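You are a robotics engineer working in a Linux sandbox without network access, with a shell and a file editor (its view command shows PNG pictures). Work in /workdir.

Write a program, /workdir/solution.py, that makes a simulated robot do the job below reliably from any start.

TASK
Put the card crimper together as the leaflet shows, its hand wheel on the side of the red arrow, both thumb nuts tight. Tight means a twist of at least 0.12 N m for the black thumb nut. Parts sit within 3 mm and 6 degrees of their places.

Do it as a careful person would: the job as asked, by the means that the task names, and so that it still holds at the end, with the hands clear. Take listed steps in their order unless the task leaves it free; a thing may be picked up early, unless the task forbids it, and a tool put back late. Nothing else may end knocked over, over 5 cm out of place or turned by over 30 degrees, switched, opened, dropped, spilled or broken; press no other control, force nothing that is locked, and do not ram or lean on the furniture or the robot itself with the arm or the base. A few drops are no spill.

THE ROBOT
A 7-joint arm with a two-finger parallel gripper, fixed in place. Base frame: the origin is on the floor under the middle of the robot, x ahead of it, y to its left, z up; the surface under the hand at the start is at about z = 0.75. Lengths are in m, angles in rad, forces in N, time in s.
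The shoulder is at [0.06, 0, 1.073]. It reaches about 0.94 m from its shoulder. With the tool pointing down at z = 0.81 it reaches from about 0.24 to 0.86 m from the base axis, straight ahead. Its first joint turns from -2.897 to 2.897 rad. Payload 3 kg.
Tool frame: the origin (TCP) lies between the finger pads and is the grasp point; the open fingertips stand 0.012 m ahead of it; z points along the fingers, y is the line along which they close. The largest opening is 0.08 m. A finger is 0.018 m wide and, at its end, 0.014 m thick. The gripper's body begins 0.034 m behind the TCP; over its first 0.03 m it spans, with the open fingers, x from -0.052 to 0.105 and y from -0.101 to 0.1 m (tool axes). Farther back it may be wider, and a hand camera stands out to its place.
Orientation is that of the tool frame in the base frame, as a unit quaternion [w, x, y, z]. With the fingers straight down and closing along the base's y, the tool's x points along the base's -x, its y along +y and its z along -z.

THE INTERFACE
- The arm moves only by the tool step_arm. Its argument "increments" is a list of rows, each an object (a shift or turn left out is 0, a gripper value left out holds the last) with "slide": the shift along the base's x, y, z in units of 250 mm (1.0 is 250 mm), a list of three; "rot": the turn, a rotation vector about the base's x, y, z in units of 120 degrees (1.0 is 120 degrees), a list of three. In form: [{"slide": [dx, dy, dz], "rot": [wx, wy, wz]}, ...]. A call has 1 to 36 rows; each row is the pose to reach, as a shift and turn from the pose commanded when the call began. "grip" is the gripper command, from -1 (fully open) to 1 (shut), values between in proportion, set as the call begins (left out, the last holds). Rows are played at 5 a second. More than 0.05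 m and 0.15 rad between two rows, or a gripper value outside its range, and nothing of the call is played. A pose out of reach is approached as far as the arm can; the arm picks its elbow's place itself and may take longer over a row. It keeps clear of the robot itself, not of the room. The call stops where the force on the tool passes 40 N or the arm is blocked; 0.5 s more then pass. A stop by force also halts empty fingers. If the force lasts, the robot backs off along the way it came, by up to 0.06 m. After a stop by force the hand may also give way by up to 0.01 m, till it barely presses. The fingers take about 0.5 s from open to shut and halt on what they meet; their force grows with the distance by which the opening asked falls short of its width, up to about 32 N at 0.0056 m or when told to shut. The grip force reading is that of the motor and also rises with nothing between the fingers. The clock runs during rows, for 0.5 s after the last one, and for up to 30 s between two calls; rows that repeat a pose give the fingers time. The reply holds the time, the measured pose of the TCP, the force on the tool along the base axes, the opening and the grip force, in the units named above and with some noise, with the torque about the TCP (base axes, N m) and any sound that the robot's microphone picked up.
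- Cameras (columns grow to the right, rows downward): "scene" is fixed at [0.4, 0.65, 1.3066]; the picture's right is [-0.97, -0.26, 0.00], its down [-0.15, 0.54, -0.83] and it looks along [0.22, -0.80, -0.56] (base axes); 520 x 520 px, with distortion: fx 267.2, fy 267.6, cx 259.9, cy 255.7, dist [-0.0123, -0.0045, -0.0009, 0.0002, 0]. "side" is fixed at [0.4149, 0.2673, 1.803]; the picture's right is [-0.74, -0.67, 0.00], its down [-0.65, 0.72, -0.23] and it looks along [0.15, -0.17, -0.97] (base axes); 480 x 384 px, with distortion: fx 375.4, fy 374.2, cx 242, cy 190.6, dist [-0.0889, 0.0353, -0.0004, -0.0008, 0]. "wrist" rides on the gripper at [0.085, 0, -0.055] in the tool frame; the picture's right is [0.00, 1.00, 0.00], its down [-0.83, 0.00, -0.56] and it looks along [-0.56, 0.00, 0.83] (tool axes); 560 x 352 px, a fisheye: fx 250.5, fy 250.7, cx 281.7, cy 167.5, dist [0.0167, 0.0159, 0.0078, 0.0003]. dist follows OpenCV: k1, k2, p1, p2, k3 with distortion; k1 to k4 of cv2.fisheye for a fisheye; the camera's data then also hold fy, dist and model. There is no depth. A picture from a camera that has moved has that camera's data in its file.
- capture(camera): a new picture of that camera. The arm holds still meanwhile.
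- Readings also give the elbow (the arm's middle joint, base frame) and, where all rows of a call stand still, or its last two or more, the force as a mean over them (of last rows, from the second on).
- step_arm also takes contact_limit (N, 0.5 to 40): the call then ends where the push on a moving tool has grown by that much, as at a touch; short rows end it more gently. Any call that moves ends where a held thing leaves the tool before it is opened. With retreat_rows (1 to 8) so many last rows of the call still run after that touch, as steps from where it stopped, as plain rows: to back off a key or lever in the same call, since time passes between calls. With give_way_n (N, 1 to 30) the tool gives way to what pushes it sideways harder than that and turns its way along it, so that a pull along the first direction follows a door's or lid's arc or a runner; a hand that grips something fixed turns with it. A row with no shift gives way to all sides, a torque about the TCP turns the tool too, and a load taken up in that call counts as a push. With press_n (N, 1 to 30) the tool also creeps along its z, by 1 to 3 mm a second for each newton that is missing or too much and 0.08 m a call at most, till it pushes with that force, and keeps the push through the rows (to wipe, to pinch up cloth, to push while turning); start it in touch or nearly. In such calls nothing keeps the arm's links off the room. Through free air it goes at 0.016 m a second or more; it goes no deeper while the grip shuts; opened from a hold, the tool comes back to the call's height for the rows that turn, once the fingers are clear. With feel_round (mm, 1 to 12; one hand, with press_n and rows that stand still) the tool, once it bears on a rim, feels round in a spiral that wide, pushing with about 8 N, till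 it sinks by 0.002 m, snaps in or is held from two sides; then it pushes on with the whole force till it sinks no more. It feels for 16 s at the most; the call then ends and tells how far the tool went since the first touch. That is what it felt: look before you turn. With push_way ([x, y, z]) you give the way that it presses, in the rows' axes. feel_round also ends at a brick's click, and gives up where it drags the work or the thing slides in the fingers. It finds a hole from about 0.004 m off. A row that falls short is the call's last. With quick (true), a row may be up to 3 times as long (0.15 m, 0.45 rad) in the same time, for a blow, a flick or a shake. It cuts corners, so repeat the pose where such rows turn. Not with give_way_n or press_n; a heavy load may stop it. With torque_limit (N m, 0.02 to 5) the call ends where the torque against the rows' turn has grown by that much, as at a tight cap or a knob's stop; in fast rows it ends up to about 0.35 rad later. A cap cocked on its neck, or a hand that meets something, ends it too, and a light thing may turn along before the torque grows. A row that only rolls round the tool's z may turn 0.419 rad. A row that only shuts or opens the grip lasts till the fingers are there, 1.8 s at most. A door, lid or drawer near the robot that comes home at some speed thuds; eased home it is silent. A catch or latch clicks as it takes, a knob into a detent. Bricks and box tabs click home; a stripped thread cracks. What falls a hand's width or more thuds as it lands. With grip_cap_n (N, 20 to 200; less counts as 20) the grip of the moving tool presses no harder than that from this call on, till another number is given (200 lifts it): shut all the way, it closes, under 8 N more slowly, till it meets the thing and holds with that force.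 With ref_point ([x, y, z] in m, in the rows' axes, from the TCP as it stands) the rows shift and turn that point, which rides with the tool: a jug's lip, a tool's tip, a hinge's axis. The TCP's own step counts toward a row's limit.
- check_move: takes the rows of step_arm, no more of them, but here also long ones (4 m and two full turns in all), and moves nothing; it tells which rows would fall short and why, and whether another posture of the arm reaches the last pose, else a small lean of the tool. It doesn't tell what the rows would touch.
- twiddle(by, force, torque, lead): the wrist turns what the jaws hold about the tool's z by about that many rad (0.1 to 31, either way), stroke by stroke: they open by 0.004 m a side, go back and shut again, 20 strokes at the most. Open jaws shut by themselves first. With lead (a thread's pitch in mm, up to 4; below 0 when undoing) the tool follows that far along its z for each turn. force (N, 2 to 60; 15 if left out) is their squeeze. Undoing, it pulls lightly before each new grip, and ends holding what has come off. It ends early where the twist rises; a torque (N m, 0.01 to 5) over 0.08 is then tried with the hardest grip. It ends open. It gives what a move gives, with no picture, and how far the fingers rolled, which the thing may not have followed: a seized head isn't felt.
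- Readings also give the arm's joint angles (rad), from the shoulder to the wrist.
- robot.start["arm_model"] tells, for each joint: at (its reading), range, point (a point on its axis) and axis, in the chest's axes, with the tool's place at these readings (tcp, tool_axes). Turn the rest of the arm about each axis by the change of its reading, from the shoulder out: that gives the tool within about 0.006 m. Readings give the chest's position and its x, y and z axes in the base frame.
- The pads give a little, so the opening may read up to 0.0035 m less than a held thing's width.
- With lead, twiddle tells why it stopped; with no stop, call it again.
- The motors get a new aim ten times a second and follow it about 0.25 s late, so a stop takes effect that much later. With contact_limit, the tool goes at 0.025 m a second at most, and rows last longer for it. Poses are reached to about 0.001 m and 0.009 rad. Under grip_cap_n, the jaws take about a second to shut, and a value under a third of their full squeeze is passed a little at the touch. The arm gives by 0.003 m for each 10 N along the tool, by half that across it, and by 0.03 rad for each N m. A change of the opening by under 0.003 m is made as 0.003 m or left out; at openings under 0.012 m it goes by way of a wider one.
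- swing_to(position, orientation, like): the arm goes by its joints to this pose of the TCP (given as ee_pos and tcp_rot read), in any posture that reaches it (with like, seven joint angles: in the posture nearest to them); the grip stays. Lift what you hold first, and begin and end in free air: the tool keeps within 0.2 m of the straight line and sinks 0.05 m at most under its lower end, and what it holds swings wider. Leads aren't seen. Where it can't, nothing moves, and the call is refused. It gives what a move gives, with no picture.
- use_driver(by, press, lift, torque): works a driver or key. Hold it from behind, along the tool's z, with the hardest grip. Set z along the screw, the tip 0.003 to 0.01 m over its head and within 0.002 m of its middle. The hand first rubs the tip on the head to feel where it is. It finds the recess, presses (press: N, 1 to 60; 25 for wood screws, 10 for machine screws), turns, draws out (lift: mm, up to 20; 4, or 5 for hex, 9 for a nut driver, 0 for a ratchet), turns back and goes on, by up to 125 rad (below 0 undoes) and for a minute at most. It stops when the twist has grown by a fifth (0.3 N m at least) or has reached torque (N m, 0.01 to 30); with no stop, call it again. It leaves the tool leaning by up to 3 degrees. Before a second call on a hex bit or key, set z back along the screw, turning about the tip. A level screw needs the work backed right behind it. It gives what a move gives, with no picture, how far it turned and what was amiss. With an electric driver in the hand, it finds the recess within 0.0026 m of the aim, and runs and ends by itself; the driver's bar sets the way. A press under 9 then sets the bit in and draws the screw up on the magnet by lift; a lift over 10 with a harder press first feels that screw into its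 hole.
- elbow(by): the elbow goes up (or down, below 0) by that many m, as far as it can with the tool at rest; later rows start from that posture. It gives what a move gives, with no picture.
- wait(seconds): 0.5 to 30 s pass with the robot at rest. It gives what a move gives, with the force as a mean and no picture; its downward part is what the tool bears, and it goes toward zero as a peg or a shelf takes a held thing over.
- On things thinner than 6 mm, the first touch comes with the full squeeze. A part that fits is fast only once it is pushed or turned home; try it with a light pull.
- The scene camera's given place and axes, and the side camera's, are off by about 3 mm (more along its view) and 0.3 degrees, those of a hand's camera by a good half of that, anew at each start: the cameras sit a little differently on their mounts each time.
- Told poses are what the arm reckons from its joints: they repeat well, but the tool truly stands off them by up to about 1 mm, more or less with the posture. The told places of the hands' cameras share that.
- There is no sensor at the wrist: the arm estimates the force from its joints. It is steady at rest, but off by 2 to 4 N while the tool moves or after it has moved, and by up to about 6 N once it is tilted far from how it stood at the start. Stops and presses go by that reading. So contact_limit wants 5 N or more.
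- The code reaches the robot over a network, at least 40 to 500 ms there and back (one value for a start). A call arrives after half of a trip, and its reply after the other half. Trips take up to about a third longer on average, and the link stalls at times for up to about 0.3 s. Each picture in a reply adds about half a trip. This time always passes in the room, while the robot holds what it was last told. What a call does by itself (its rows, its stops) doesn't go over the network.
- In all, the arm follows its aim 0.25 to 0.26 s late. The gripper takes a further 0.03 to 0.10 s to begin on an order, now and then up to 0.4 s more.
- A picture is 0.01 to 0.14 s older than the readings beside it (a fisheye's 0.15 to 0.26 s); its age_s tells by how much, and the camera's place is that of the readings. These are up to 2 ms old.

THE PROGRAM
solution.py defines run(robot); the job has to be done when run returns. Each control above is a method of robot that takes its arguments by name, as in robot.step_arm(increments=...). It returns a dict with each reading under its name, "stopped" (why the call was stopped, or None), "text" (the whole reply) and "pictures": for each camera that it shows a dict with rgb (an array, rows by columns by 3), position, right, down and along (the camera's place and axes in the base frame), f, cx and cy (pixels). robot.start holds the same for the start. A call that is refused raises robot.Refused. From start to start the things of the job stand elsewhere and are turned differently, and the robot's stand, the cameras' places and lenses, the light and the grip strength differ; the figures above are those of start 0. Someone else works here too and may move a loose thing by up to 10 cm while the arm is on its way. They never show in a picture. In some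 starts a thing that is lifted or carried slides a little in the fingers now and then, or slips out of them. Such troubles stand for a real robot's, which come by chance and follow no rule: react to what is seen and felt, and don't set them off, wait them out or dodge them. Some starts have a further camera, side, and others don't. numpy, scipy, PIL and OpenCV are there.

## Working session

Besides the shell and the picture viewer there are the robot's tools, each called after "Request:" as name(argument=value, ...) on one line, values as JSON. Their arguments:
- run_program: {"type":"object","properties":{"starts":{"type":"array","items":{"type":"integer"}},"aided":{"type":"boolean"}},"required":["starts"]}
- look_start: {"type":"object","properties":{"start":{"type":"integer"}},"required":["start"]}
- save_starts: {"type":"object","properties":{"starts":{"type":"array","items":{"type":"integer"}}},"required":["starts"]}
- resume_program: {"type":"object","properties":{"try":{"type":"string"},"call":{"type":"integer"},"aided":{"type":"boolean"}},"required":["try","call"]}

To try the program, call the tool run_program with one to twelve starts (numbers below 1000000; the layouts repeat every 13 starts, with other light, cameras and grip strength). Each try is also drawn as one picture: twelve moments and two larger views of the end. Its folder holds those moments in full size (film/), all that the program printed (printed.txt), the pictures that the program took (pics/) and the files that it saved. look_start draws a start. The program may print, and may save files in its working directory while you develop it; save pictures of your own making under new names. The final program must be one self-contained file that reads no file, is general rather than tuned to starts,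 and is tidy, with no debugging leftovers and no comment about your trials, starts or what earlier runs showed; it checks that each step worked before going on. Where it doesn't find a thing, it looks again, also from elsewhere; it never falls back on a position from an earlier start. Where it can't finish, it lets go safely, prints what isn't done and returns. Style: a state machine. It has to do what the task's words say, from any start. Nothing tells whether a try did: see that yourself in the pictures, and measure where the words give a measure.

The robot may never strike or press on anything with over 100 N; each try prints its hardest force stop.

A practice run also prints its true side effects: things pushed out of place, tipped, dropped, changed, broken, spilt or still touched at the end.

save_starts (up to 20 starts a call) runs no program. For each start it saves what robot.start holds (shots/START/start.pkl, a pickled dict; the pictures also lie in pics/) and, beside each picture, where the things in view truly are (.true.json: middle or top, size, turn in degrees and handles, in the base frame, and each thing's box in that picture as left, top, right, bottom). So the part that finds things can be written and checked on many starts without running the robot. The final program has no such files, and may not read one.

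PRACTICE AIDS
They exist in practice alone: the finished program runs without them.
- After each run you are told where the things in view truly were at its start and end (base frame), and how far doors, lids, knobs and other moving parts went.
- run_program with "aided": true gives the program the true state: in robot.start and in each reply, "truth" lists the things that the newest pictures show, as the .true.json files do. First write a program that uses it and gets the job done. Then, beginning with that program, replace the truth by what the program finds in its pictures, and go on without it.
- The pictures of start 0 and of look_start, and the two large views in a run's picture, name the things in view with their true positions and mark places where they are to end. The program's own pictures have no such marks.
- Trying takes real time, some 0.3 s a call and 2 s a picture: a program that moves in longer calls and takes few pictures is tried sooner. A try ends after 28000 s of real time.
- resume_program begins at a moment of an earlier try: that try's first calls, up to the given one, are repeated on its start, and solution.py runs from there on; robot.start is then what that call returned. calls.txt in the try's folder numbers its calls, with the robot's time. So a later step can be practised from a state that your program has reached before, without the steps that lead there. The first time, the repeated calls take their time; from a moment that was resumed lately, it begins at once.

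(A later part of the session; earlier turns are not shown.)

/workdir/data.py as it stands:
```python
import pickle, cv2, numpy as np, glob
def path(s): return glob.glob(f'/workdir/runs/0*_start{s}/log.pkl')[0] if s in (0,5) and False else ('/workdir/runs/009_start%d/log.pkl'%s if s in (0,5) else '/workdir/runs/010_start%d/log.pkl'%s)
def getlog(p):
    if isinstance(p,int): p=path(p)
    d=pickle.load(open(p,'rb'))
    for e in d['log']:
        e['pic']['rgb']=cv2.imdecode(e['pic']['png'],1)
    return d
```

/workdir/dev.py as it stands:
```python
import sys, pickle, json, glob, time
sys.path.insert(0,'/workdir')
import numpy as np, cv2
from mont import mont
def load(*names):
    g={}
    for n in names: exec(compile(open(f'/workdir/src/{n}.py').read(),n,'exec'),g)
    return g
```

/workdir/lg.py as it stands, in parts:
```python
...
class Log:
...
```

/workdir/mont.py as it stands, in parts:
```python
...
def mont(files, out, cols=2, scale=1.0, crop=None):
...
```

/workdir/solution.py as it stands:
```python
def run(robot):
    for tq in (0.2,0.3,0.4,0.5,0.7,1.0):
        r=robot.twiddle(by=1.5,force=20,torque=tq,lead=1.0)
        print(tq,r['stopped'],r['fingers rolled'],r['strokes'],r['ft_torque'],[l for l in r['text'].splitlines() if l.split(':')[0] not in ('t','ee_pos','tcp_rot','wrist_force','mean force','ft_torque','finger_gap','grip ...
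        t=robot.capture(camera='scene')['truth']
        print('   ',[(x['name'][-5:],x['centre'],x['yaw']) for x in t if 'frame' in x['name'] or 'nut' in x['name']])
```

```bash
cd /workdir && cat src/m4_plan.py
```

```text
# ----------------------------------------------------------------------------
# The steps of the leaflet, and how to hold each part
# ----------------------------------------------------------------------------

class Grasp:
    """The tool's pose in a part's axes, the width between the pads, and how awkward it is."""

    def __init__(self, pose, width, cost):
        self.pose, self.width, self.cost = pose, width * MM, cost


def top_grasps(width, yaws, pitches, heights, rolls=(0,), shifts=(0,)):
    """Grasps from above; of each list, the first value is the best one."""
    grasps = []
    for yaw, pitch, height, roll, shift in itertools.product(yaws, pitches, heights, rolls, shifts):
        lean = turn(roll * DEG * X)
        cost = (abs(pitch - pitches[0]) + abs(roll)) / 40 + abs(height - heights[0]) / 6 + abs(shift) / 15
        grasps.append(Grasp(Pose(lean @ (shift, 0, height) * MM, lean @ tool_axes(yaw * DEG, pitch * DEG)), width, cost))
    return grasps


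def spins(axis, degrees):
    return [Pose(R=turn(axis * angle * DEG)) for angle in degrees]


class Step:
    """A part, its seat in the frame, how far above the seat it comes free,
    the turns that leave it the same, and the grasps with which it can be put in."""

    def __init__(self, name, kind, seat, rise, turns, grasps):
        self.name, self.kind, self.seat, self.rise = name, kind, Pose(seat), rise * MM
        self.turns, self.grasps = turns, grasps


def leaflet_steps():
    rolls = (0, -15, 15, -30, 30)
    by_body = top_grasps(36, (0, 180), (0, 12, 24, 36, -12), (3,), rolls, (0, -10, 10, -20, 20))
    by_flanges = top_grasps(23, (90, 270), (0, 10, 20, -10), (13, 15))
    across = top_grasps(56, (0, 180), (0, 12, 24, -12), (3, 6, 9), (0,), (0, -15, 15, -30, 30))
    by_rim = top_grasps(27, range(0, 360, 15), (0,), (7, 9, 11))
    either_way = spins(Z, (0, 180))
    steps = [Step("the hand wheel roller", WHEEL_KIND, Z * 43.6 * MM, 76.4, spins(X, rolls), by_body),
             Step("the plain roller", PLAIN_KIND, Z * 79.8 * MM, 40.2,
                  [a @ b for a in either_way for b in spins(X, rolls)], by_body)]
    steps += [Step("a brass block", BLOCK_KIND, np.array([70 * s, 0, 101]) * MM, 16, either_way, by_flanges)
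              for s in SIDES]
    steps += [Step("the bridge", BRIDGE_KIND, Z * 121 * MM, 25, either_way, across)]
    steps += [Step("a thumb nut", NUT_KIND, stud_place(s) + Z * 134.5 * MM, 15, spins(Z, range(0, 360, 30)), by_rim)
              for s in SIDES]
    return steps


def upright(thing):
    """Turns a round part about its own axis, which can't be seen, so that its top is up."""
    x, _, z = thing.pose.R.T
    if thing.kind in (WHEEL_KIND, PLAIN_KIND):
        y = unit(np.cross(Z, x))
        thing.pose = Pose(thing.pose.p, np.array([x, y, np.cross(x, y)]).T)
    elif thing.kind is NUT_KIND and abs(z[2]) < 0.999:
        x = unit(np.cross(Z, z))
        thing.pose = Pose(thing.pose.p, np.array([x, np.cross(z, x), z]).T)


def righting_grasps(part):
    """Grasps about a level line through a fallen block or nut, at every slant."""
    ways = [(X, 27, 2.5)] if part.kind is NUT_KIND else [(X, 23, 6.5), (Y, 18.6, 6.5)]
    grasps = []
    for (axis, width, middle), sign in itertools.product(ways, SIDES):
        y = part.pose.R @ axis * sign
        if abs(y[2]) < 0.4:
            x = unit(np.cross(y, -Z))
            for pitch, lift in itertools.product(range(-35, 56, 5), (3, 6, 9)):
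                R = np.array([x, y, np.cross(x, y)]).T @ turn(pitch * DEG * Y)
                tool = Pose(part.pose @ (Z * middle * MM) + (lift - 3) * MM * Z - 3 * MM * R[:, 2], R)
                grasps.append(Grasp(part.pose.inv @ tool, width, (lift - 3) / 8 + abs(pitch) / 100))
    return grasps


class Planner:
    """Chooses tool poses that the arm reaches and at which the hand touches nothing."""

    PLAYS = (16 * MM, 10 * MM, 6 * MM)

    def __init__(self, kinematics, world):
        self.kinematics, self.world = kinematics, world

    @staticmethod
    def crowding(tool, gaps, relief):
        """0 where the hand has room to spare, more where it is tight, inf where it would touch."""
        tips = tool @ np.vstack([finger_skin(round(gap, 3)) for gap in gaps])
        body = tool @ HAND_BODY_SKIN
        cost = 0.0
        for points, margins in ((tips, (3, 2, 1)), (body, (12, 5, 2))):
            cost += next((c for c, m in zip((0, 0.4, 1.2), margins) if relief.headroom(points, m * MM) > 0), np.inf)
            if np.isinf(cost):
                break
        return cost

    def picks(self, part, grasps):
        """The grasps that can be taken: cost, grasp and opening, the best first."""
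        tools = [part.pose @ grasp.pose for grasp in grasps]
        strains = np.maximum(*(self.kinematics.solve([t.shifted(up * Z) for t in tools])[1] for up in (0, 0.05)))
        around, bare = self.world.relief(part.pose.p), self.world.relief(part.pose.p, part)
        picks = []
        for grasp, tool, strain in zip(grasps, tools, strains):
            if np.isfinite(strain) and np.isfinite(self.crowding(tool, [grasp.width], bare)):
                cost, play = min((self.crowding(tool, [grasp.width + play], around) + 0.3 * k, play)
                                 for k, play in enumerate(self.PLAYS))
                if np.isfinite(cost):
                    picks.append((cost + strain + grasp.cost, grasp, grasp.width + play))
        return sorted(picks, key=lambda pick: pick[0])

    def best_move(self, picks, goals_for, relief, headway):
        """The best pick together with a goal for the part: (cost, grasp, opening, goal)."""
        best = (np.inf, None, None, None)
        for cost, grasp, opening in picks:
            if cost >= best[0]:
                break
            goals = [(c, goal) for c, goal in goals_for(grasp) if cost + c < best[0]]
            if not goals:
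                continue
            tools = [goal @ grasp.pose for _, goal in goals]
            strains = np.maximum(*(self.kinematics.solve([t.shifted(up * Z) for t in tools])[1] for up in (0, headway)))
            totals = cost + strains + [c for c, _ in goals]
            for k in np.argsort(totals):
                if totals[k] >= best[0]:
                    break
                total = totals[k] + self.crowding(tools[k], [grasp.width, grasp.width + RELEASE], relief)
                if total < best[0]:
                    best = (total, grasp, opening, goals[k][1])
        return best

    def assembly(self, part, step):
        """How to take the part and put it on its seat in one go."""
        seat = self.world.frame.pose @ step.seat

        def goals_for(grasp):
            goals = [seat @ spin for spin in step.turns]
            return [(abs((goal @ grasp.pose).R[2, 1]) * 4, goal) for goal in goals]

        return self.best_move(self.picks(part, step.grasps), goals_for,
                              self.world.relief(seat.p, part), step.rise + 0.04)

    def free_places(self, part, near):
        """Flat, roomy places on the table or a board, the best first."""
        world = self.world
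        relief = world.relief(without=part)
        row = np.array([thing.pose.p for thing in [world.frame] + world.boards])
        places = np.vstack([lattice(0.02, 7, [0]) + centre for centre in row])
        places[:, 2] = relief.top(places, 0)
        ring = places[:, None] + 0.022 * np.array([spin.R[:, 0] for spin in spins(Z, range(0, 360, 30))])
        flat = np.all(np.abs(relief.top(ring, 0) - places[:, 2:]) < 1 * MM, 1) & (places[:, 2] < TABLE_Z + 0.01)
        flat &= (relief.top(places, 0.035) < places[:, 2] + 1 * MM) & (np.linalg.norm(places[:, :2], axis=1) > 0.42)
        flat &= np.min(np.linalg.norm(places[:, None] - row, axis=2), 1) < 0.15
        cost = np.linalg.norm(places - near, axis=1) * 3
        cost += sum(np.minimum(relief.top(places, r) - places[:, 2], 0.04) * 12 for r in (0.06, 0.09, 0.12))
        chosen = []
        for k in np.argsort(np.where(flat, cost, np.inf))[:flat.sum()]:
            if len(chosen) < 3 and all(np.linalg.norm(places[k] - p) > 0.06 for p in chosen):
                chosen.append(places[k])
        return chosen

    def righting(self, part):
        """How to take a fallen or hemmed-in part and set it down better."""
        tilt = angle_between(part.pose.R[:, 2], Z)
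        ideal = tilt if tilt < 120 * DEG else tilt - 90 * DEG * (1 + (part.kind is NUT_KIND) * 0)
        leans = (0, 8, 16, 24) if part.kind is NUT_KIND and tilt < 120 * DEG else (0, 5, 10)
        picks = self.picks(part, righting_grasps(part))
        moves = []
        for place in self.free_places(part, part.pose.p):

            def goals_for(grasp):
                hinge = (part.pose @ grasp.pose).R[:, 1]
                way = np.sign(np.cross(part.pose.R[:, 2], Z) @ hinge) or 1
                goals = []
                for angle, cost in [(ideal - lean * DEG, lean / 15) for lean in leans] + [(0, 6)]:
                    R = turn(hinge * way * angle) @ part.pose.R
                    R = shortest_turn(hinge, hinge * [1, 1, 0]) @ R
                    lowest = (part.shape.skin @ R[2]).min()
                    goals += [(cost, Pose(place - lowest * Z, spin.R @ R)) for spin in spins(Z, range(0, 360, 30))]
                return [(c, g) for c, g in goals if (g @ grasp.pose).R[2, 2] < -0.5]

            moves.append(self.best_move(picks, goals_for, self.world.relief(place, part), 0.05))
        return min(moves, key=lambda move: move[0], default=(np.inf, None, None, None))

    def viewpoint(self, place, distance, yaw, pitch, relief, hiders=()):
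        """A tool pose from which the camera looks at the place, as near the wish as may be."""
        bearing = heading(place - self.kinematics.shoulder)
        tools, costs = [], []
        for farther, aside, lower in itertools.product((0, 0.03, 0.06, 0.1), (0, 1, -1, 2, -2, 3, -3), (0, 1, -1, 2, -2, 3)):
            axes = tool_axes(bearing + (yaw + 15 * aside) * DEG, (pitch - 10 * lower) * DEG) @ CAMERA_MOUNT.R
            tools.append(Pose(place - (distance + farther) * axes[:, 2], axes) @ CAMERA_MOUNT.inv)
            costs.append(farther * 12 + abs(aside) * 0.4 + abs(lower) * 0.3)
        costs = costs + self.kinematics.solve(tools)[1]
        best = (np.inf, None)
        for k in np.argsort(costs):
            if costs[k] >= best[0]:
                break
            if relief.headroom(tools[k] @ np.vstack([HAND_BODY_SKIN, finger_skin(WIDE_OPEN)]), 14 * MM) > 0:
                eye = tools[k] @ CAMERA_MOUNT.p
                sight = place + lattice(8 * MM, 1, [4 * MM]) - eye
                hidden = sum(np.mean(t.shape.cast(t.pose.inv @ eye, unit(sight) @ t.pose.R)[0]
                                     < np.linalg.norm(sight, axis=1)) for t in hiders)
                best = min(best, (costs[k] + 4 * hidden, tools[k]), key=lambda b: b[0])
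        return best[1]


RELEASE = 9 * MM
```

```bash
cd /workdir && cat src/m5_job.py src/dev_run.py; cat dv.py lg.py
```

```text
# ----------------------------------------------------------------------------
# The job, as a state machine: each state is a method that returns the next one
# ----------------------------------------------------------------------------

IN_HAND = spreads(4, 0.7, 0.8, 1.0, 6, 1.0)


class Job:
    def __init__(self, robot):
        self.robot, self.arm, self.world = robot, Arm(robot), World()
        self.camera = Camera(robot.start["pictures"]["wrist"])
        self.planner = Planner(self.arm.kinematics, self.world)
        self.steps = leaflet_steps()
        self.views, self.troubles = [], 0
        self.part = self.held = self.grasp = self.opening = self.goal = None

    def run(self):
        state = self.sweep
        while state:
            STATE(self, state)
            try:
                state = state()
            except (Trouble, self.robot.Refused) as trouble:
                print(f"{state.__name__}: {trouble}")
                state = self.recover

    @property
    def step(self):
        return self.steps[len(self.world.mounted)]

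    # -- Moving and looking --------------------------------------------------

    def travel(self, tool):
        """Goes to a tool pose over everything on the table, with what is held."""
        carrying = self.held is not None
        load = self.held @ self.part.shape.skin if carrying else None
        relief = self.world.relief(without=self.part if carrying else None)
        self.arm.follow(self.arm.route(tool, relief, load), 0.7 if carrying else 1.0)

    def look(self):
        picture = self.robot.capture(camera="wrist")["pictures"]["wrist"]
        return View(self.camera, picture, self.arm.pose.p, self.arm.gap)

    def look_at(self, place, distance, wishes, target=None):
        """Views of a place from several sides, each wish a yaw and a pitch in degrees."""
        views, relief = [], self.world.relief()
        for yaw, pitch in wishes:
            tool = self.planner.viewpoint(place, distance, yaw, pitch, relief, self.world.things(target))
            if tool is not None:
                self.travel(tool)
                views.append(self.look())
        if not views:
            raise Trouble("the camera can't be brought to the place")
        return views

    def station(self, bearing, radius, pitch):
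        """A tool pose high over the table."""
        hub = self.arm.kinematics.shoulder
        return Pose(hub * [1, 1, 0] + (radius * np.cos(bearing), radius * np.sin(bearing), TABLE_Z + 0.31),
                    tool_axes(bearing, pitch * DEG))

    def in_turn(self, bearings):
        """The bearings, beginning at the end that is nearer to the hand."""
        here = heading(self.arm.pose.p - self.arm.kinematics.shoulder)
        return bearings if here < np.mean(bearings) else bearings[::-1]

    # -- Finding the things --------------------------------------------------

    def sweep(self):
        """Looks round the table for the frame."""
        self.arm.grip(WIDE_OPEN)
        self.views = []
        for bearing in self.in_turn(np.arange(-60, 91, 30) * DEG):
            self.travel(self.station(bearing, 0.52, 5))
            self.views.append(self.look())
        found = self.world.gather(FRAME_KIND, self.views, 1)
        if not found:
            raise Trouble("the frame is not to be seen")
        self.world.frame = found[0]
        return self.overview

    def overview(self):
        """Looks over all that stands round the frame."""
        reach = self.world.frame.pose.p - self.arm.kinematics.shoulder
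        radius = np.clip(np.hypot(*reach[:2]), 0.6, 0.7)
        self.pairs = []
        for bearing in self.in_turn(heading(reach) + np.linspace(-0.36, 0.36, 4) / radius):
            tool = self.station(bearing, radius, -6)
            pair = []
            for side in self.in_turn(bearing + np.array([-1, 1]) * 0.03) - bearing:
                self.travel(tool.shifted(side * tool.R[:, 1]))
                pair.append(self.look())
            self.pairs.append(pair)
        self.views += sum(self.pairs, [])
        pose = find_leaflet(np.vstack([relief_points(*pair) for pair in self.pairs]))
        if pose:
            self.world.leaflet = Thing(None, LEAFLET, pose)
        return self.calibrate

    def calibrate(self):
        """Measures the frame from all sides, which also shows how the camera sits on the hand."""
        frame = self.world.frame
        views = self.look_at(frame.pose.p + 0.06 * Z, 0.24, ((-85, 5), (0, 20), (90, -5), (165, 10)), frame)
        pose, _ = locate(FRAME_KIND, views, [], frame.pose.p, 0.012)
        pose, found = fit(FRAME, Pose(pose.p * [1, 1, 0] + TABLE_Z * Z, turn(heading(pose.R[:, 0]) * Z)), views, [],
                          spreads(20, 20, 0.02, 0.03, 0.03, 10), (5, 3, 2, 1.5, 1.5), self.camera)
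        if found < 0.5:
            raise Trouble("the frame is not where it was seen")
        arrow = lattice(3 * MM, 2, [0]) + np.array([97, -40, 14.5]) * MM
        red = [sum(sample(v.stuff["red"], v.pixel(way @ arrow)).mean() for v in views)
               for way in (pose, pose @ HALF_TURN)]
        print('   arrow', red, 'found', found, 'mount', CAMERA_MOUNT.twist_to(self.camera.mount) * 1000)
        frame.pose = pose if red[0] > red[1] else pose @ HALF_TURN
        self.world.take_stock(self.views + views, self.pairs)
        return self.examine

    def examine(self):
        """Looks closely at the next part and plans how to take it."""
        kind = self.step.kind
        parts = [thing for thing in self.world.loose if thing.kind is kind]
        if not parts:
            raise Trouble(f"no {kind.name} is to be seen")
        part = self.part = max(parts, key=lambda thing: thing.pose.R[2, 2])
        self.arm.grip(WIDE_OPEN)
        views = self.look_at(part.pose.p, 0.15 + 0.7 * kind.shape.radius, ((-40, 5), (40, 5)), part)
        pose, merit = locate(kind, views, self.world.things(part), part.pose.p, 0.012 + 0.1 * kind.shape.radius)
        print('   examine', kind.name, round(merit, 2), pose.p, pose.R[:, 2])
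        if merit < 0.5:
            self.world.mirages.append((kind, part.pose.p))
            raise Trouble(f"the {kind.name} is not where it was seen")
        part.pose = pose
        upright(part)
        cost, self.grasp, self.opening, self.goal = self.planner.assembly(part, self.step)
        self.righting = bool(cost > 5)
        if self.righting and kind.count == 2:
            cost, self.grasp, self.opening, self.goal = self.planner.righting(part)
        if np.isinf(cost):
            raise Trouble(f"the hand has no room to take the {kind.name}")
        print('   plan', round(cost, 2), self.righting, self.grasp.pose.p, self.grasp.pose.R[:, 2], self.opening)
        return self.pick

    # -- Handling a part -----------------------------------------------------

    def pick(self):
        """Takes the part, after a last look from just above it."""
        arm, part, grasp = self.arm, self.part, self.grasp
        self.travel((part.pose @ grasp.pose).shifted(0.04 * Z))
        views, others = [self.look()], self.world.things(part)
        pose, found = fit(part.shape, part.pose, views, others, spreads(2, 2, 0.3, 0.5, 0.5, 1))
        print('   last look', round(merit(part.shape, pose, views, others, found), 2), part.pose.twist_to(pose) * 1000)
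        if merit(part.shape, pose, views, others, found) < 0.45:
            raise Trouble(f"the {part.kind.name} has moved")
        part.pose = pose
        tool = pose @ grasp.pose
        arm.grip(self.opening)
        if arm.line(tool.shifted(0.025 * Z), 0.008) or arm.line(tool, 0.003, contact_limit=8):
            raise Trouble("the fingers met something on the way down")
        arm.grip(0)
        print('   gap', arm.gap, arm.force)
        if not -5 * MM < arm.gap - grasp.width < 2 * MM:
            raise Trouble(f"the fingers did not shut on the {part.kind.name}")
        self.held = arm.pose.inv @ pose
        self.held.p[1] = grasp.pose.inv.p[1]
        arm.line(arm.pose.shifted(0.03 * Z), 0.006)
        print('   lifted', arm.gap, arm.force)
        return self.set_down if self.righting else self.align

    def check_hold(self, views):
        """Measures how the part sits in the fingers."""
        shape, views = self.part.shape, [view.in_hand() for view in views]
        if self.arm.gap < self.grasp.width - 5 * MM:
            self.held = None
            raise Trouble(f"the {self.part.kind.name} has slipped out")
        start = self.held
        for step in (2 * MM, 0.7 * MM):
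            turns = [Pose(R=turn(Y * k * step * 25)) @ start for k in range(-2, 3)]
            shifts = lattice(step, 3, [0])[:, [0, 2, 1]]
            start = best_try(shape, turns, shifts, step / 2, views, [])[0][1]
        held, found = fit(shape, start, views, [], IN_HAND, (6, 4, 3, 2), prior=self.held)
        print('   hold', round(merit(shape, held, views, [], found), 2), self.held.twist_to(start) * 1000, self.held.twist_to(held) * 1000)
        self.held = held

    def check_frame(self, views):
        """Measures the frame anew, with the hand turned as it will be at the seat."""
        world = self.world
        for view in views:
            view.hide(self.part.shape, view.tool @ self.held)
        pose, found = fit(FRAME, world.frame.pose, views, world.mounted, spreads(5, 5, 1, 0.15, 0.15, 2))
        print('   frame', round(found, 2), world.frame.pose.twist_to(pose) * 1000)
        if found < 0.4:
            raise Trouble("the frame has moved")
        world.move_frame(pose)

    def tool_at(self, above):
        """The tool's pose that holds the part so far above its seat."""
        return (self.world.frame.pose @ self.seat).shifted(above * Z) @ self.held.inv

    def align(self):
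        """Measures the frame and the part from both sides of the seat, then from just over it."""
        arm, step = self.arm, self.step
        self.seat = self.world.frame.pose.inv @ self.goal
        lowest = (self.goal @ self.part.shape.skin)[:, 2].min()
        high = self.tool_at(TABLE_Z + STUD_TOP + 0.018 - lowest)
        sides = [high.shifted(side * 0.085 * unit(high.R[:, 1] * [1, 1, 0])) for side in SIDES]
        views = []
        for tool in sorted(sides, key=lambda tool: np.linalg.norm(tool.p - arm.pose.p)):
            if np.isfinite(arm.kinematics.solve([tool])[1][0]):
                self.travel(tool)
                views.append(self.look())
        self.check_hold(views)
        self.check_frame(views)
        self.travel(self.tool_at(TABLE_Z + STUD_TOP + 0.018 - lowest))
        arm.line(self.tool_at(step.rise + 6 * MM), 0.006)
        last = self.look()
        self.check_hold([last])
        self.check_frame(views + [last])
        return self.insert

    def insert(self):
        """Lowers the part onto its seat, feeling round where it catches."""
        arm, step = self.arm, self.step
        for _ in range(3):
            arm.line(self.tool_at(step.rise + 2 * MM), 0.002)
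            miss = arm.pose.twist_to(self.tool_at(step.rise + 2 * MM))
            print('   miss', miss * 1000)
            if np.linalg.norm(miss[:2]) + np.linalg.norm(miss[3:]) * self.part.shape.radius < 0.35 * MM:
                break
        if step.kind is NUT_KIND:
            return self.screw
        for _ in range(6):
            above = (arm.pose.p - self.tool_at(0).p)[2]
            stopped = arm.line(self.tool_at(max(above - 0.05, -3 * MM)), 1.5 * MM, contact_limit=7)
            above = (arm.pose.p - self.tool_at(0).p)[2]
            print('   lowered', stopped, round(above * 1000, 1), arm.force)
            if above < 1.5 * MM:
                return self.release
            if stopped:
                arm.play([arm.pose] * 3, press_n=8, feel_round=3, push_way=[0, 0, -1])
                print('   felt', arm.pose.twist_to(self.tool_at(0)) * 1000)
        raise Trouble(f"{step.name} does not go in")

    def screw(self):
        arm = self.arm
        stopped = arm.line(self.tool_at(self.step.rise - 5 * MM), 0.7 * MM, contact_limit=5)
        print('   lowered', stopped, arm.pose.twist_to(self.tool_at(0)) * 1000, arm.force)
        self.look()
        for _ in range(4):
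            arm.call("twiddle", by=25, force=20, torque=0.2, lead=1.0)
            print(arm.reading["text"][-400:])
            print('   twiddled', arm.pose.twist_to(self.tool_at(0)) * 1000, arm.force)
            self.look()
        return self.release

    def let_go(self):
        """Opens the fingers a little and draws them straight up."""
        self.part.pose, self.held = self.arm.pose @ self.held, None
        self.arm.grip(self.grasp.width + RELEASE)
        lift = TABLE_Z + STUD_TOP + 0.03 - self.arm.pose.p[2]
        self.arm.line(self.arm.pose.shifted(np.clip(lift, 0.035, 0.035 if self.righting else 0.2) * Z), 0.008)

    def release(self):
        """Lets go, and sees whether the part sits on its seat."""
        self.let_go()
        world, part = self.world, self.part
        views = [self.look()]
        seat = world.frame.pose @ self.seat
        pose, found = fit(part.shape, seat, views, [world.frame] + world.mounted, spreads(3, 3, 3, 3, 3, 3))
        print('   seated', round(found, 2), seat.twist_to(pose) * 1000)
        part.pose = seat
        world.loose.remove(part)
        world.mounted.append(part)
        return self.examine if len(world.mounted) < len(self.steps) else None

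    def set_down(self):
        """Sets the part down where it is easier to take."""
        arm = self.arm
        self.travel((self.goal @ self.held.inv).shifted(0.025 * Z))
        self.check_hold([self.look()])
        tool = self.goal @ self.held.inv
        arm.line(tool.shifted(4 * MM * Z), 0.005, contact_limit=8)
        arm.line(tool.shifted(-0.5 * MM * Z), 1 * MM, contact_limit=5)
        self.let_go()
        return self.examine

    def recover(self):
        return None


def run(robot):
    Job(robot).run()


import pickle as _pickle, time as _time, traceback as _tb
np.set_printoptions(precision=3,suppress=True,linewidth=200)
LOG=dict(calls=[],marks=[],fits=[])
class LogRobot:
    def __init__(s, robot):
        s.r=robot; s.Refused=robot.Refused; s.start=robot.start; s.n=0
        LOG['start']=s.pack(robot.start)
    def pack(s,r):
        r=dict(r)
        if r.get('pictures'):
            p=dict(r['pictures']['wrist']); p['png']=cv2.imencode('.png',p.pop('rgb'))[1]; r['pictures']={'wrist':p}
        return r
    def __getattr__(s,name):
        f=getattr(s.r,name)
        def g(**kw):
            s.n+=1; COUNT[0]=s.n
            try: r=f(**kw)
            except s.Refused as e:
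                LOG['calls'].append((name,kw,str(e))); raise
            LOG['calls'].append((name,kw,s.pack(r)))
            if 't' in r: COUNT[1]=r['t']
            snd=[l for l in r['text'].splitlines() if 'sound' in l.lower() or 'heard' in l.lower()]
            if snd or (r['stopped'] and 'contact_limit' not in kw) or 'press_n' in kw: print('   [%d %s]'%(s.n,name),r['stopped'],snd,{k:v for k,v in r.items() if k not in('pictures','truth','text','stopped','elbow','chest position','chest axes','tcp_rot','ee_pos','t','joint angles','gripper_force')})
            return r
        return g
COUNT=[0,0]; T0=_time.process_time()
def STATE(job,state):
    print('%s [call %d, t %.0f, cpu %.0f]'%(state.__name__.upper(),COUNT[0],COUNT[1],_time.process_time()-T0),job.arm.joints.round(2) if state.__name__ in('pick','align','insert') else '')
_fit=fit
SHAPES={id(v):k for k,v in list(globals().items()) if isinstance(v,Shape)}
def fit(shape,pose,views,*a,**k):
    p,f=_fit(shape,pose,views,*a,**k)
    LOG['fits'].append((COUNT[0],SHAPES.get(id(shape)),p.p,p.R,f,[(v.n,v.eye.p,v.eye.R) for v in views]))
    return p,f
_look=Job.look
def _l(self):
    v=_look(self); v.n=COUNT[0]; return v
Job.look=_l
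_run=run
def run(robot):
    try: _run(LogRobot(robot))
    finally: _pickle.dump(LOG,open('log.pkl','wb'))
from dev import *
from data import *
import os
G=load(*[n for n in('m0_geom','m1_parts','m2_vision','m2b_find','m2c_world','m3_arm') if os.path.exists(f'/workdir/src/{n}.py')]); globals().update(G)
np.set_printoptions(precision=3,suppress=True,linewidth=200)
def getviews(s):
    d=getlog(s); cam=Camera(d['log'][0]['pic']); V=[]
    for e in d['log']:
        v=View(cam,e['pic'],e['reading']['ee_pos'],e['reading']['finger_gap']); v.tag=e['tag']; v.truth=e['truth']; v.raw=e['pic']['rgb']; v.n=e['n']; V.append(v)
    return cam,V
def truths(V,name):
    out=[]
    for v in V:
        for t in v.truth or []:
            if t['name']==name and not any(np.linalg.norm(np.array(o['centre'])-t['centre'])<0.004 for o in out): out.append(t)
    return out
def draw(v,items,centre=None,half=60,scale=4,others=()):
    im=cv2.resize(v.raw[...,::-1],None,fx=scale,fy=scale,interpolation=cv2.INTER_CUBIC)
    for shape,pose in items:
        p,px,n,_=v.outline(shape,pose,others)
        for q in px: cv2.circle(im,tuple(np.round(((q+0.5)*scale-0.5)*16).astype(int)),12 if scale>2 else 8,(255,0,255),-1,cv2.LINE_AA,4)
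    if centre is not None:
        hx,hy=(half,half) if np.isscalar(half) else half
        c=(v.pixel(np.array(centre))+0.5)*scale
        im=cv2.getRectSubPix(im,(int(2*hx*scale),int(2*hy*scale)),(float(round(c[0]))+.5,float(round(c[1]))+.5))
    return im[::-1,::-1].copy()
from dv import *
def unpack(r):
    r=dict(r)
    if r.get('pictures'):
        p=dict(r['pictures']['wrist']); p['rgb']=cv2.imdecode(p['png'],1); r['pictures']={'wrist':p}
    return r
class Log:
    def __init__(s,name):
        s.d=pickle.load(open(glob.glob(f'/workdir/runs/{name}/log.pkl')[0],'rb'))
        s.cam=Camera(unpack(s.d['start'])['pictures']['wrist']); s.V={}; last=s.d['start']; s.R={}
        for n,(name,kw,r) in enumerate(s.d['calls'],1):
            if isinstance(r,str): continue
            if name=='capture':
                p=unpack(r)['pictures']['wrist']; v=View(s.cam,p,last['ee_pos'],last['finger_gap']); v.raw=p['rgb']; v.n=n; v.truth=r.get('truth'); s.V[n]=v
            elif 'ee_pos' in r: last=r; s.R[n]=r
        s.fits=s.d['fits']
        for f in s.fits[::-1]:
            n,p,R=f[5][0]
            if np.linalg.norm(p)>0.3: s.cam.mount=s.V[n].tool.inv@Pose(p,R); break
    def show(s,f,k=-1,half=(140,88),scale=2,centre=True):
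        n,p,R=f[5][k]; v=s.V[n]
        if np.linalg.norm(p)<0.3: v=v.in_hand()
        im=draw(v,[(G[f[1]],Pose(f[2],f[3]))],f[2] if centre else None,half,scale)
        cv2.putText(im,'%d %s %.2f'%(n,f[1],f[4]),(5,15),0,0.5,(0,255,255),1)
        return im
```

```bash
cd /workdir; cat dev.py data.py mont.py build.sh; ls runs runs/012_start6 | head -80; cat runs/012_start6/printed.txt | head -150
```

```text
import sys, pickle, json, glob, time
sys.path.insert(0,'/workdir')
import numpy as np, cv2
from mont import mont
def load(*names):
    g={}
    for n in names: exec(compile(open(f'/workdir/src/{n}.py').read(),n,'exec'),g)
    return g
import pickle, cv2, numpy as np, glob
def path(s): return glob.glob(f'/workdir/runs/0*_start{s}/log.pkl')[0] if s in (0,5) and False else ('/workdir/runs/009_start%d/log.pkl'%s if s in (0,5) else '/workdir/runs/010_start%d/log.pkl'%s)
def getlog(p):
    if isinstance(p,int): p=path(p)
    d=pickle.load(open(p,'rb'))
    for e in d['log']:
        e['pic']['rgb']=cv2.imdecode(e['pic']['png'],1)
    return d
import sys, cv2, numpy as np
def mont(files, out, cols=2, scale=1.0, crop=None):
    ims=[]
    for f in files:
        i=cv2.imread(f) if isinstance(f,str) else f
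        if crop: i=i[crop[1]:crop[3],crop[0]:crop[2]]
        i=cv2.resize(i,None,fx=scale,fy=scale,interpolation=cv2.INTER_CUBIC)
        if isinstance(f,str): cv2.putText(i,f.split('/')[-1][:12],(4,14),0,0.45,(255,0,255),1)
        ims.append(i)
    h=max(i.shape[0] for i in ims); w=max(i.shape[1] for i in ims)
    rows=(len(ims)+cols-1)//cols
    M=np.zeros((h*rows,w*cols,3),np.uint8)
    for k,i in enumerate(ims): M[k//cols*h:k//cols*h+i.shape[0],k%cols*w:k%cols*w+i.shape[1]]=i
    cv2.imwrite(out,M)
if __name__=='__main__':
    mont(sys.argv[4:], sys.argv[1], int(sys.argv[2]), float(sys.argv[3]))
#!/bin/bash
cd /workdir; for n in "$@"; do cat src/$n.py; done > solution.py; python3 -c "import runpy; runpy.run_path('solution.py')"
runs:
002_start4
003_start4
004_start3
005_start4
006_start0
007_start3
008_start6
009_start0
009_start5
010_start1
010_start10
010_start11
010_start12
010_start2
010_start3
010_start4
010_start6
010_start7
010_start8
010_start9
011_start0
011_start12
011_start4
011_start5
011_start7
011_start8
012_start6
013_start6

runs/012_start6:
calls.txt
film
film.png
log.pkl
pics
printed.txt
solution.py
SWEEP [call 0, t 0, cpu 0] 
    frame 0.8 [0.568 0.005 0.752]
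OVERVIEW [call 13, t 19, cpu 2] 
CALIBRATE [call 29, t 38, cpu 3] 
   arrow [np.float32(0.0), np.float32(1.6268497)] found 0.79561216 mount [-1.308 -0.295  1.299 -0.874 -1.176 -2.335]
    board 0.53 [ 0.675 -0.299  0.75 ]
    board 0.44 [0.684 0.238 0.75 ]
    bridge 0.23 [ 0.705 -0.306  0.768]
    bridge 0.23 [ 0.736 -0.328  0.761]
    bridge 0.84 [ 0.712 -0.313  0.77 ]
    hand wheel roller 0.76 [0.726 0.244 0.784]
    plain roller 0.81 [0.643 0.252 0.783]
    brass block 0.81 [ 0.645 -0.309  0.772]
    brass block 0.53 [ 0.701 -0.152  0.765]
    thumb nut 0.86 [ 0.662 -0.204  0.765]
    thumb nut 0.38 [0.25  0.015 0.763]
    thumb nut 0.38 [ 0.249 -0.06   0.764]
    thumb nut 0.37 [0.254 0.041 0.766]
    thumb nut 0.38 [0.254 0.094 0.758]
    thumb nut 0.36 [ 0.246 -0.013  0.762]
    thumb nut 0.37 [0.25  0.014 0.763]
   fittings [0.15 0.17 0.19 0.7 ]
   fittings [0.07 1.59 0.15 0.14]
EXAMINE [call 37, t 54, cpu 25] 
   examine hand wheel roller 0.7 [0.727 0.243 0.784] [-0.054  0.006  0.999]
   plan 1.73 False [0.02  0.    0.003] [ 0.  0. -1.] 0.052000000000000005
PICK [call 43, t 88, cpu 29] [ 0.47  0.62 -0.17  1.56  0.05  1.03 -0.74]
   last look 0.7 [ -0.932  -0.142   0.504 -10.139   1.101   3.763]
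   gap 0.0355 [ 0.1 -1.3  2.5]
   lifted 0.0355 [-3.  -2.3 -2.7]
ALIGN [call 50, t 102, cpu 29] [ 0.36  0.79 -0.04  1.57  0.03  0.79 -1.15]
   hold 0.56 [ -0.049   0.     -1.054  -0.    -17.5     0.   ] [ 0.149  0.327 -1.262  0.11  -8.065 -2.451]
   frame 0.88 [ 0.038 -0.246  0.265  0.144  1.973 -0.853]
   hold 0.55 [0.  0.  1.4 0.  0.  0. ] [-0.087  0.006 -0.295  0.028 -5.095  0.415]
   frame 0.87 [-0.036  0.03  -0.042  0.396  0.475 -0.11 ]
INSERT [call 57, t 114, cpu 30] [-0.12  0.26  0.12  2.3  -0.05  0.58 -2.83]
   miss [-0.031 -0.142 -0.016  5.286 -2.243  0.91 ]
   miss [ 0.169 -0.042  0.084  0.156  4.513  0.88 ]
   miss [ 0.069 -0.042 -0.016  0.156  4.513  0.88 ]
   lowered None 28.7 [-1.6 -0.1 -1.3]
   lowered stopped in row 22: the force on the tool changed by as much as was asked; the commanded pose now lies on the row's line, as far along as the tool got 1.0 [-1.1 -3.2 -2.4]
RELEASE [call 62, t 130, cpu 30] 
   seated 0.86 [ -0.207   0.568   0.54   -5.124 -18.743  -4.227]
EXAMINE [call 65, t 135, cpu 31] 
   examine plain roller 0.77 [0.643 0.252 0.783] [-0.052  0.004  0.999]
   plan 0.75 False [0.    0.    0.003] [ 0.208  0.    -0.978] 0.052000000000000005
PICK [call 71, t 147, cpu 33] [ 0.34  0.45  0.06  1.89 -0.11  0.87 -0.64]
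   last look 0.54 [ 0.176  0.553  0.422  3.594 -0.378  0.175]
   gap 0.0356 [-2.3  0.2  2.4]
   lifted 0.0356 [-1.8 -2.2 -4.4]
ALIGN [call 78, t 159, cpu 33] [ 0.12  0.62  0.27  1.96  0.08  0.49 -1.2 ]
   hold 0.52 [ 0.015  0.    -1.234  0.    15.    -0.   ] [-0.121  0.236 -1.176  0.208  6.398  0.732]
   frame 0.8 [ 0.206 -0.231  0.162  2.891 -1.501  2.045]
   hold 0.54 [-0.073  0.     0.066  0.    15.    -0.   ] [-0.048  0.004  0.016  0.056 -1.13   0.183]
   frame 0.75 [ 0.091  0.064 -0.013 -0.158  0.043  0.936]
INSERT [call 85, t 172, cpu 34] [-0.4   0.31  0.4   2.2  -0.08  0.87 -2.83]
   miss [-0.068  0.207 -0.299 -0.789 -4.249  0.045]
   miss [ 0.132  0.207  0.801 -1.14   8.051  0.21 ]
   miss [ 0.132  0.007 -0.499 -0.789 -4.249  0.045]
   lowered None -0.8 [-2.4 -1.7  1.6]
RELEASE [call 89, t 181, cpu 34] 
   seated 0.92 [  1.966  -0.458   0.753  -4.764 -17.483  -2.01 ]
EXAMINE [call 92, t 187, cpu 34] 
   examine brass block 0.89 [ 0.645 -0.309  0.772] [-0.014  0.015  1.   ]
   plan 0.81 False [0.    0.    0.013] [ 0.  0. -1.] 0.039
PICK [call 98, t 200, cpu 36] [-0.38  0.65 -0.1   1.7   0.01  0.86 -0.7 ]
   last look 0.85 [-0.381  0.193 -0.099  8.664  5.502  1.005]
   gap 0.0229 [-3.4 -1.1  1.5]
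   lifted 0.0229 [-1.1  0.5 -0.7]
ALIGN [call 105, t 215, cpu 37] [-0.7   0.7   0.22  1.77 -0.23  0.69 -2.21]
   hold 0.65 [-5.029  0.     3.315 -0.    67.5    0.   ] [ -0.838   0.099  -0.003 -14.93   13.064  -4.94 ]
   frame 0.69 [-0.539  0.346 -0.257  1.    -0.986 -0.584]
   hold 0.65 [-4.568  0.     3.057 -0.    65.    -0.   ] [  0.675  -0.041  -0.397  -1.868   1.564 -11.875]
   frame 0.66 [ 0.103 -0.06   0.172 -0.173 -0.033 -0.393]
INSERT [call 112, t 226, cpu 38] [-0.27  0.35  0.24  2.13 -0.12  0.65 -1.24]
   miss [ 0.268  0.593 -0.01   0.473 -4.461 -4.204]
   miss [-0.132 -0.307 -0.71   5.62   1.853  4.283]
   miss [ 0.068  0.093 -0.11  -7.099  2.374 -4.239]
   lowered stopped in row 15: the force on the tool changed by as much as was asked; the commanded pose now lies on the row's line, as far along as the tool got -1.2 [-3.4 -2.5  3.6]
RELEASE [call 116, t 233, cpu 38] 
   seated 0.95 [ -0.055   0.815  -1.695  23.573  -2.829 -14.881]
EXAMINE [call 119, t 236, cpu 38] 
   examine brass block 0.63 [ 0.701 -0.151  0.765] [-0.012  0.009  1.   ]
   plan 0.95 False [0.    0.    0.013] [ 0.  0. -1.] 0.039
PICK [call 124, t 247, cpu 40] [-0.27  0.65  0.06  1.71 -0.12  0.86 -0.62]
   last look 0.75 [ 0.062 -0.177 -0.125 11.441  5.014 -4.137]
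   gap 0.0229 [-1.8 -2.2  0.5]
   lifted 0.0229 [-3.4 -2.7  0. ]
ALIGN [call 131, t 260, cpu 40] [-0.49  0.72  0.28  1.76 -0.28  0.7  -1.65]
   hold 0.69 [-5.732  0.     4.047  0.    67.5   -0.   ] [ -0.887   0.102   0.592 -14.386  37.568  -1.842]
   frame 0.66 [ 0.443  0.112 -0.373 -1.722 -2.458 -1.95 ]
   hold 0.59 [ -3.394   0.      2.658  -0.    -50.      0.   ] [  0.552  -0.065  -0.277  -3.214 -30.855  -9.761]
   frame 0.66 [-0.082 -0.159  0.106 -2.02  -0.107  0.492]
INSERT [call 138, t 270, cpu 41] [-0.38  0.03  0.42  2.61  0.08  0.49 -1.32]
   miss [ 0.135  0.01  -1.118  0.995  2.353 -6.286]
   lowered stopped in row 15: the force on the tool changed by as much as was asked; the commanded pose now lies on the row's line, as far along as the tool got -0.7 [-4.1 -2.1  3.6]
RELEASE [call 140, t 275, cpu 41] 
   seated 0.94 [  0.148   0.584  -0.602  26.499 -14.457 -15.005]
EXAMINE [call 143, t 279, cpu 41] 
   examine bridge 0.72 [ 0.712 -0.313  0.769] [-0.038  0.016  0.999]
   plan 0.5 False [0.    0.    0.006] [ 0.  0. -1.] 0.07200000000000001
PICK [call 148, t 289, cpu 43] [-0.57  0.71  0.14  1.47 -0.17  1.03 -0.62]
   last look 0.82 [-0.627  0.131  1.127  6.096  7.34  -0.572]
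   gap 0.0559 [-2.4 -2.2  1.9]
   lifted 0.0559 [-3.4 -1.2 -3.7]
ALIGN [call 155, t 302, cpu 43] [-0.69  0.89  0.3   1.47 -0.32  0.8  -1.49]
   hold 0.63 [0. 0. 0. 0. 0. 0.] [ 0.034  0.61  -0.55   8.425 -1.218 -2.354]
   frame 0.73 [-0.199 -0.067  0.143  1.954  1.095  0.389]
   hold 0.68 [ 0.108  0.     1.403 -0.    17.5   -0.   ] [0.007 0.019 0.065 4.185 0.385 0.474]
   frame 0.74 [-0.107  0.098  0.165  2.07   0.77  -1.005]
INSERT [call 162, t 313, cpu 44] [-0.96  0.26  0.96  2.35 -0.34  0.68 -2.62]
   miss [-0.512  0.723 -0.527  2.792  1.667 -6.019]
   miss [ 0.288 -0.177 -0.327  1.09   3.934  3.888]
   miss [ 0.388  0.123  0.473 -3.962 -3.465 -4.02 ]
   lowered stopped in row 20: the force on the tool changed by as much as was asked; the commanded pose now lies on the row's line, as far along as the tool got -0.2 [-2.4 -2.5 -1.2]
RELEASE [call 166, t 321, cpu 44] 
   seated 0.93 [ 0.824  1.286 -0.97  -5.111 -0.84   1.027]
EXAMINE [call 169, t 324, cpu 44] 
   examine thumb nut 0.76 [ 0.663 -0.203  0.766] [-0.021  0.002  1.   ]
   plan 0.34 False [0.    0.    0.009] [ 0.  0. -1.] 0.043
PICK [call 175, t 337, cpu 46] [-0.59  0.62  0.3   1.81 -0.32  0.82 -0.48]
   last look 0.69 [-0.637  0.062  0.144  2.242  6.015  0.164]
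   gap 0.027 [-3.4 -3.4  3. ]
   lifted 0.027 [-1.6  0.3 -0.8]
ALIGN [call 182, t 352, cpu 46] [-0.97  0.8   0.68  1.85 -0.72  0.74 -2.51]
   hold 0.81 [ -1.558   0.      0.698   0.    -17.5     0.   ] [ -0.125   0.123  -0.426 -12.641 -18.615  -0.307]
   frame 0.81 [-0.03  -0.163 -0.61  -0.002  1.012  1.725]
   hold 0.75 [ -2.758   0.      2.065   0.    -15.     -0.   ] [-0.042  0.086  0.021 -2.517  0.131 -0.065]
   frame 0.8 [-0.064  0.072  0.057 -0.031  0.377 -0.708]
INSERT [call 189, t 362, cpu 47] [-0.61  0.38  0.64  2.08 -0.36  0.78 -1.04]
   miss [ 0.29  -0.273  0.271 -2.723  0.967  7.182]
   miss [-0.41   0.327  0.071 -4.293 -0.364 -1.6  ]
   miss [-0.41   0.127 -0.029 10.093  0.547 -1.547]
SCREW [call 192, t 366, cpu 47] 
   lowered None [ -0.01   -0.473 -10.529  -2.703   0.847  -1.608] [-2.9 -3.2  0.4]
]
tcp_rot: [0.006, 0.742, 0.67, -0.011]
wrist_force: [-3.5, -2.5, -0.1]
mean force: [-3.2, -2.28, 0.0]
ft_torque: [0.16, -0.24, 0.12]
finger_gap: 0.0425
gripper_force: 0.0
joint angles: [0.168, 0.34, -0.157, 2.091, 0.044, 0.724, 1.658]
elbow: [0.2419, 0.018, 1.3439]
chest position: [-0.0, 0.0, 1.0732]
chest axes: [[1.0, 0.0, 0.0], [0.0, 1.0, 0.0], [0.0, 0.0, 1.0]]
fingers rolled: 18.675
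strokes: 7
   twiddled [   0.09    -0.573   -8.029   -1.141   70.875 2974.255] [-3.5 -2.5 -0.1]
4]
```

View /workdir/start0/pics/000_scene.png

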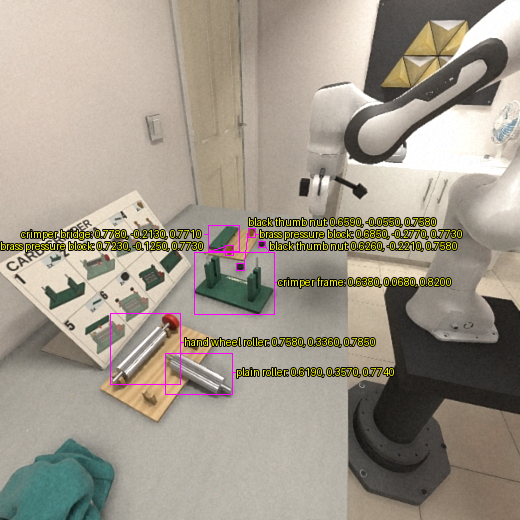

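```bash
cd /workdir && sed -n 150,260p runs/012_start6/printed.txt | grep -v -E "^(tcp_rot|wrist_force|ft_torque|elbow|chest|joint|gripper|mean)" ; cat runs/013_start6/printed.txt | head -60; cat > t12.py <<'E'
from lg import *
L=Log('012_start6')
print(sorted(L.V))
ns=[n for n in sorted(L.V) if n<38]
mont([L.V[n].raw[::-1,::-1,::-1].copy() for n in ns],'v/a.png',3,0.9)
E
OMP_NUM_THREADS=1 python3 t12.py
```

```text
4]
finger_gap: 0.0395
fingers rolled: 16.406
strokes: 6
   twiddled [   -0.51     -0.673    -5.529    -6.054   -69.728 -2594.512] [-3.5 -0.8  0.8]
   [199 twiddle] the twist at the wrist rose to the torque asked for [] {'wrist_force': [-2.1, -1.7, 0.5], 'mean force': [-2.08, -1.7, 0.41], 'ft_torque': [0.29, -0.21, 0.08], 'finger_gap': 0.0395, 'fingers rolled': 5.655, 'strokes': 4}
.7, 0.5]
finger_gap: 0.0395
fingers rolled: 5.655
strokes: 4
stopped: the twist at the wrist rose to the torque asked for
   twiddled [  -0.31    -0.573   -5.129    1.779   47.496 2344.685] [-2.1 -1.7  0.5]
   [201 twiddle] the twist at the wrist rose to the torque asked for [] {'wrist_force': [-3.3, 0.2, 0.7], 'mean force': [-3.32, 0.24, 0.62], 'ft_torque': [-0.01, -0.4, 0.05], 'finger_gap': 0.0395, 'fingers rolled': 0.035, 'strokes': 2}
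0.2, 0.7]
finger_gap: 0.0395
fingers rolled: 0.035
strokes: 2
stopped: the twist at the wrist rose to the torque asked for
   twiddled [  -0.01    -1.173   -5.029   -7.221   44.544 2402.1  ] [-3.3  0.2  0.7]
RELEASE [call 202, t 533, cpu 47] 
   seated 0.81 [ 0.017  1.344  1.118  0.206 -7.759  0.266]
EXAMINE [call 205, t 536, cpu 47] 
   examine thumb nut 0.14 [0.255 0.081 0.751] [-0.999  0.003 -0.034]
examine: the thumb nut is not where it was seen
RECOVER [call 210, t 544, cpu 48] 
0.2 the twist at the wrist rose to the torque asked for 0.0 2 [-0.06, -0.19, 0.03] []
    [('frame', [0.57, 0.006, 0.82], -15.0), ('b nut', [0.643, 0.005, 0.885], 5.0), ('b nut', [0.574, -0.312, 0.76], 139.0)]
0.3 the twist at the wrist rose to the torque asked for 0.035 2 [0.24, -0.39, 0.08] []
    [('frame', [0.57, 0.006, 0.82], -15.0), ('b nut', [0.643, 0.005, 0.885], 4.0), ('b nut', [0.574, -0.312, 0.76], 139.0)]
0.4 None 1.501 4 [0.23, -0.3, -0.13] []
    [('frame', [0.57, 0.006, 0.82], -16.0), ('b nut', [0.643, 0.005, 0.885], 4.0), ('b nut', [0.574, -0.312, 0.76], 139.0)]
0.5 None 1.501 2 [-0.09, -0.2, 0.26] []
    [('frame', [0.57, 0.005, 0.82], -16.0), ('b nut', [0.643, 0.005, 0.885], 4.0), ('b nut', [0.574, -0.312, 0.76], 139.0)]
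0.7 None 1.501 2 [0.38, -0.18, -0.04] []
    [('frame', [0.57, 0.005, 0.82], -16.0), ('b nut', [0.643, 0.005, 0.885], 4.0), ('b nut', [0.574, -0.312, 0.76], 139.0)]
1.0 None 1.501 2 [0.09, -0.36, 0.04] []
    [('frame', [0.57, 0.005, 0.82], -16.0), ('b nut', [0.643, 0.005, 0.885], 4.0), ('b nut', [0.574, -0.312, 0.76], 139.0)]
[3, 5, 7, 9, 11, 13, 15, 17, 19, 21, 23, 25, 27, 29, 31, 33, 35, 37, 41, 43, 45, 52, 54, 57, 65, 69, 71, 73, 80, 82, 85, 92, 96, 98, 100, 107, 109, 112, 119, 122, 124, 126, 133, 135, 138, 143, 146, 148, 150, 157, 159, 162, 169, 173, 175, 177, 184, 186, 189, 194, 196, 198, 200, 202, 205, 208, 210]
```

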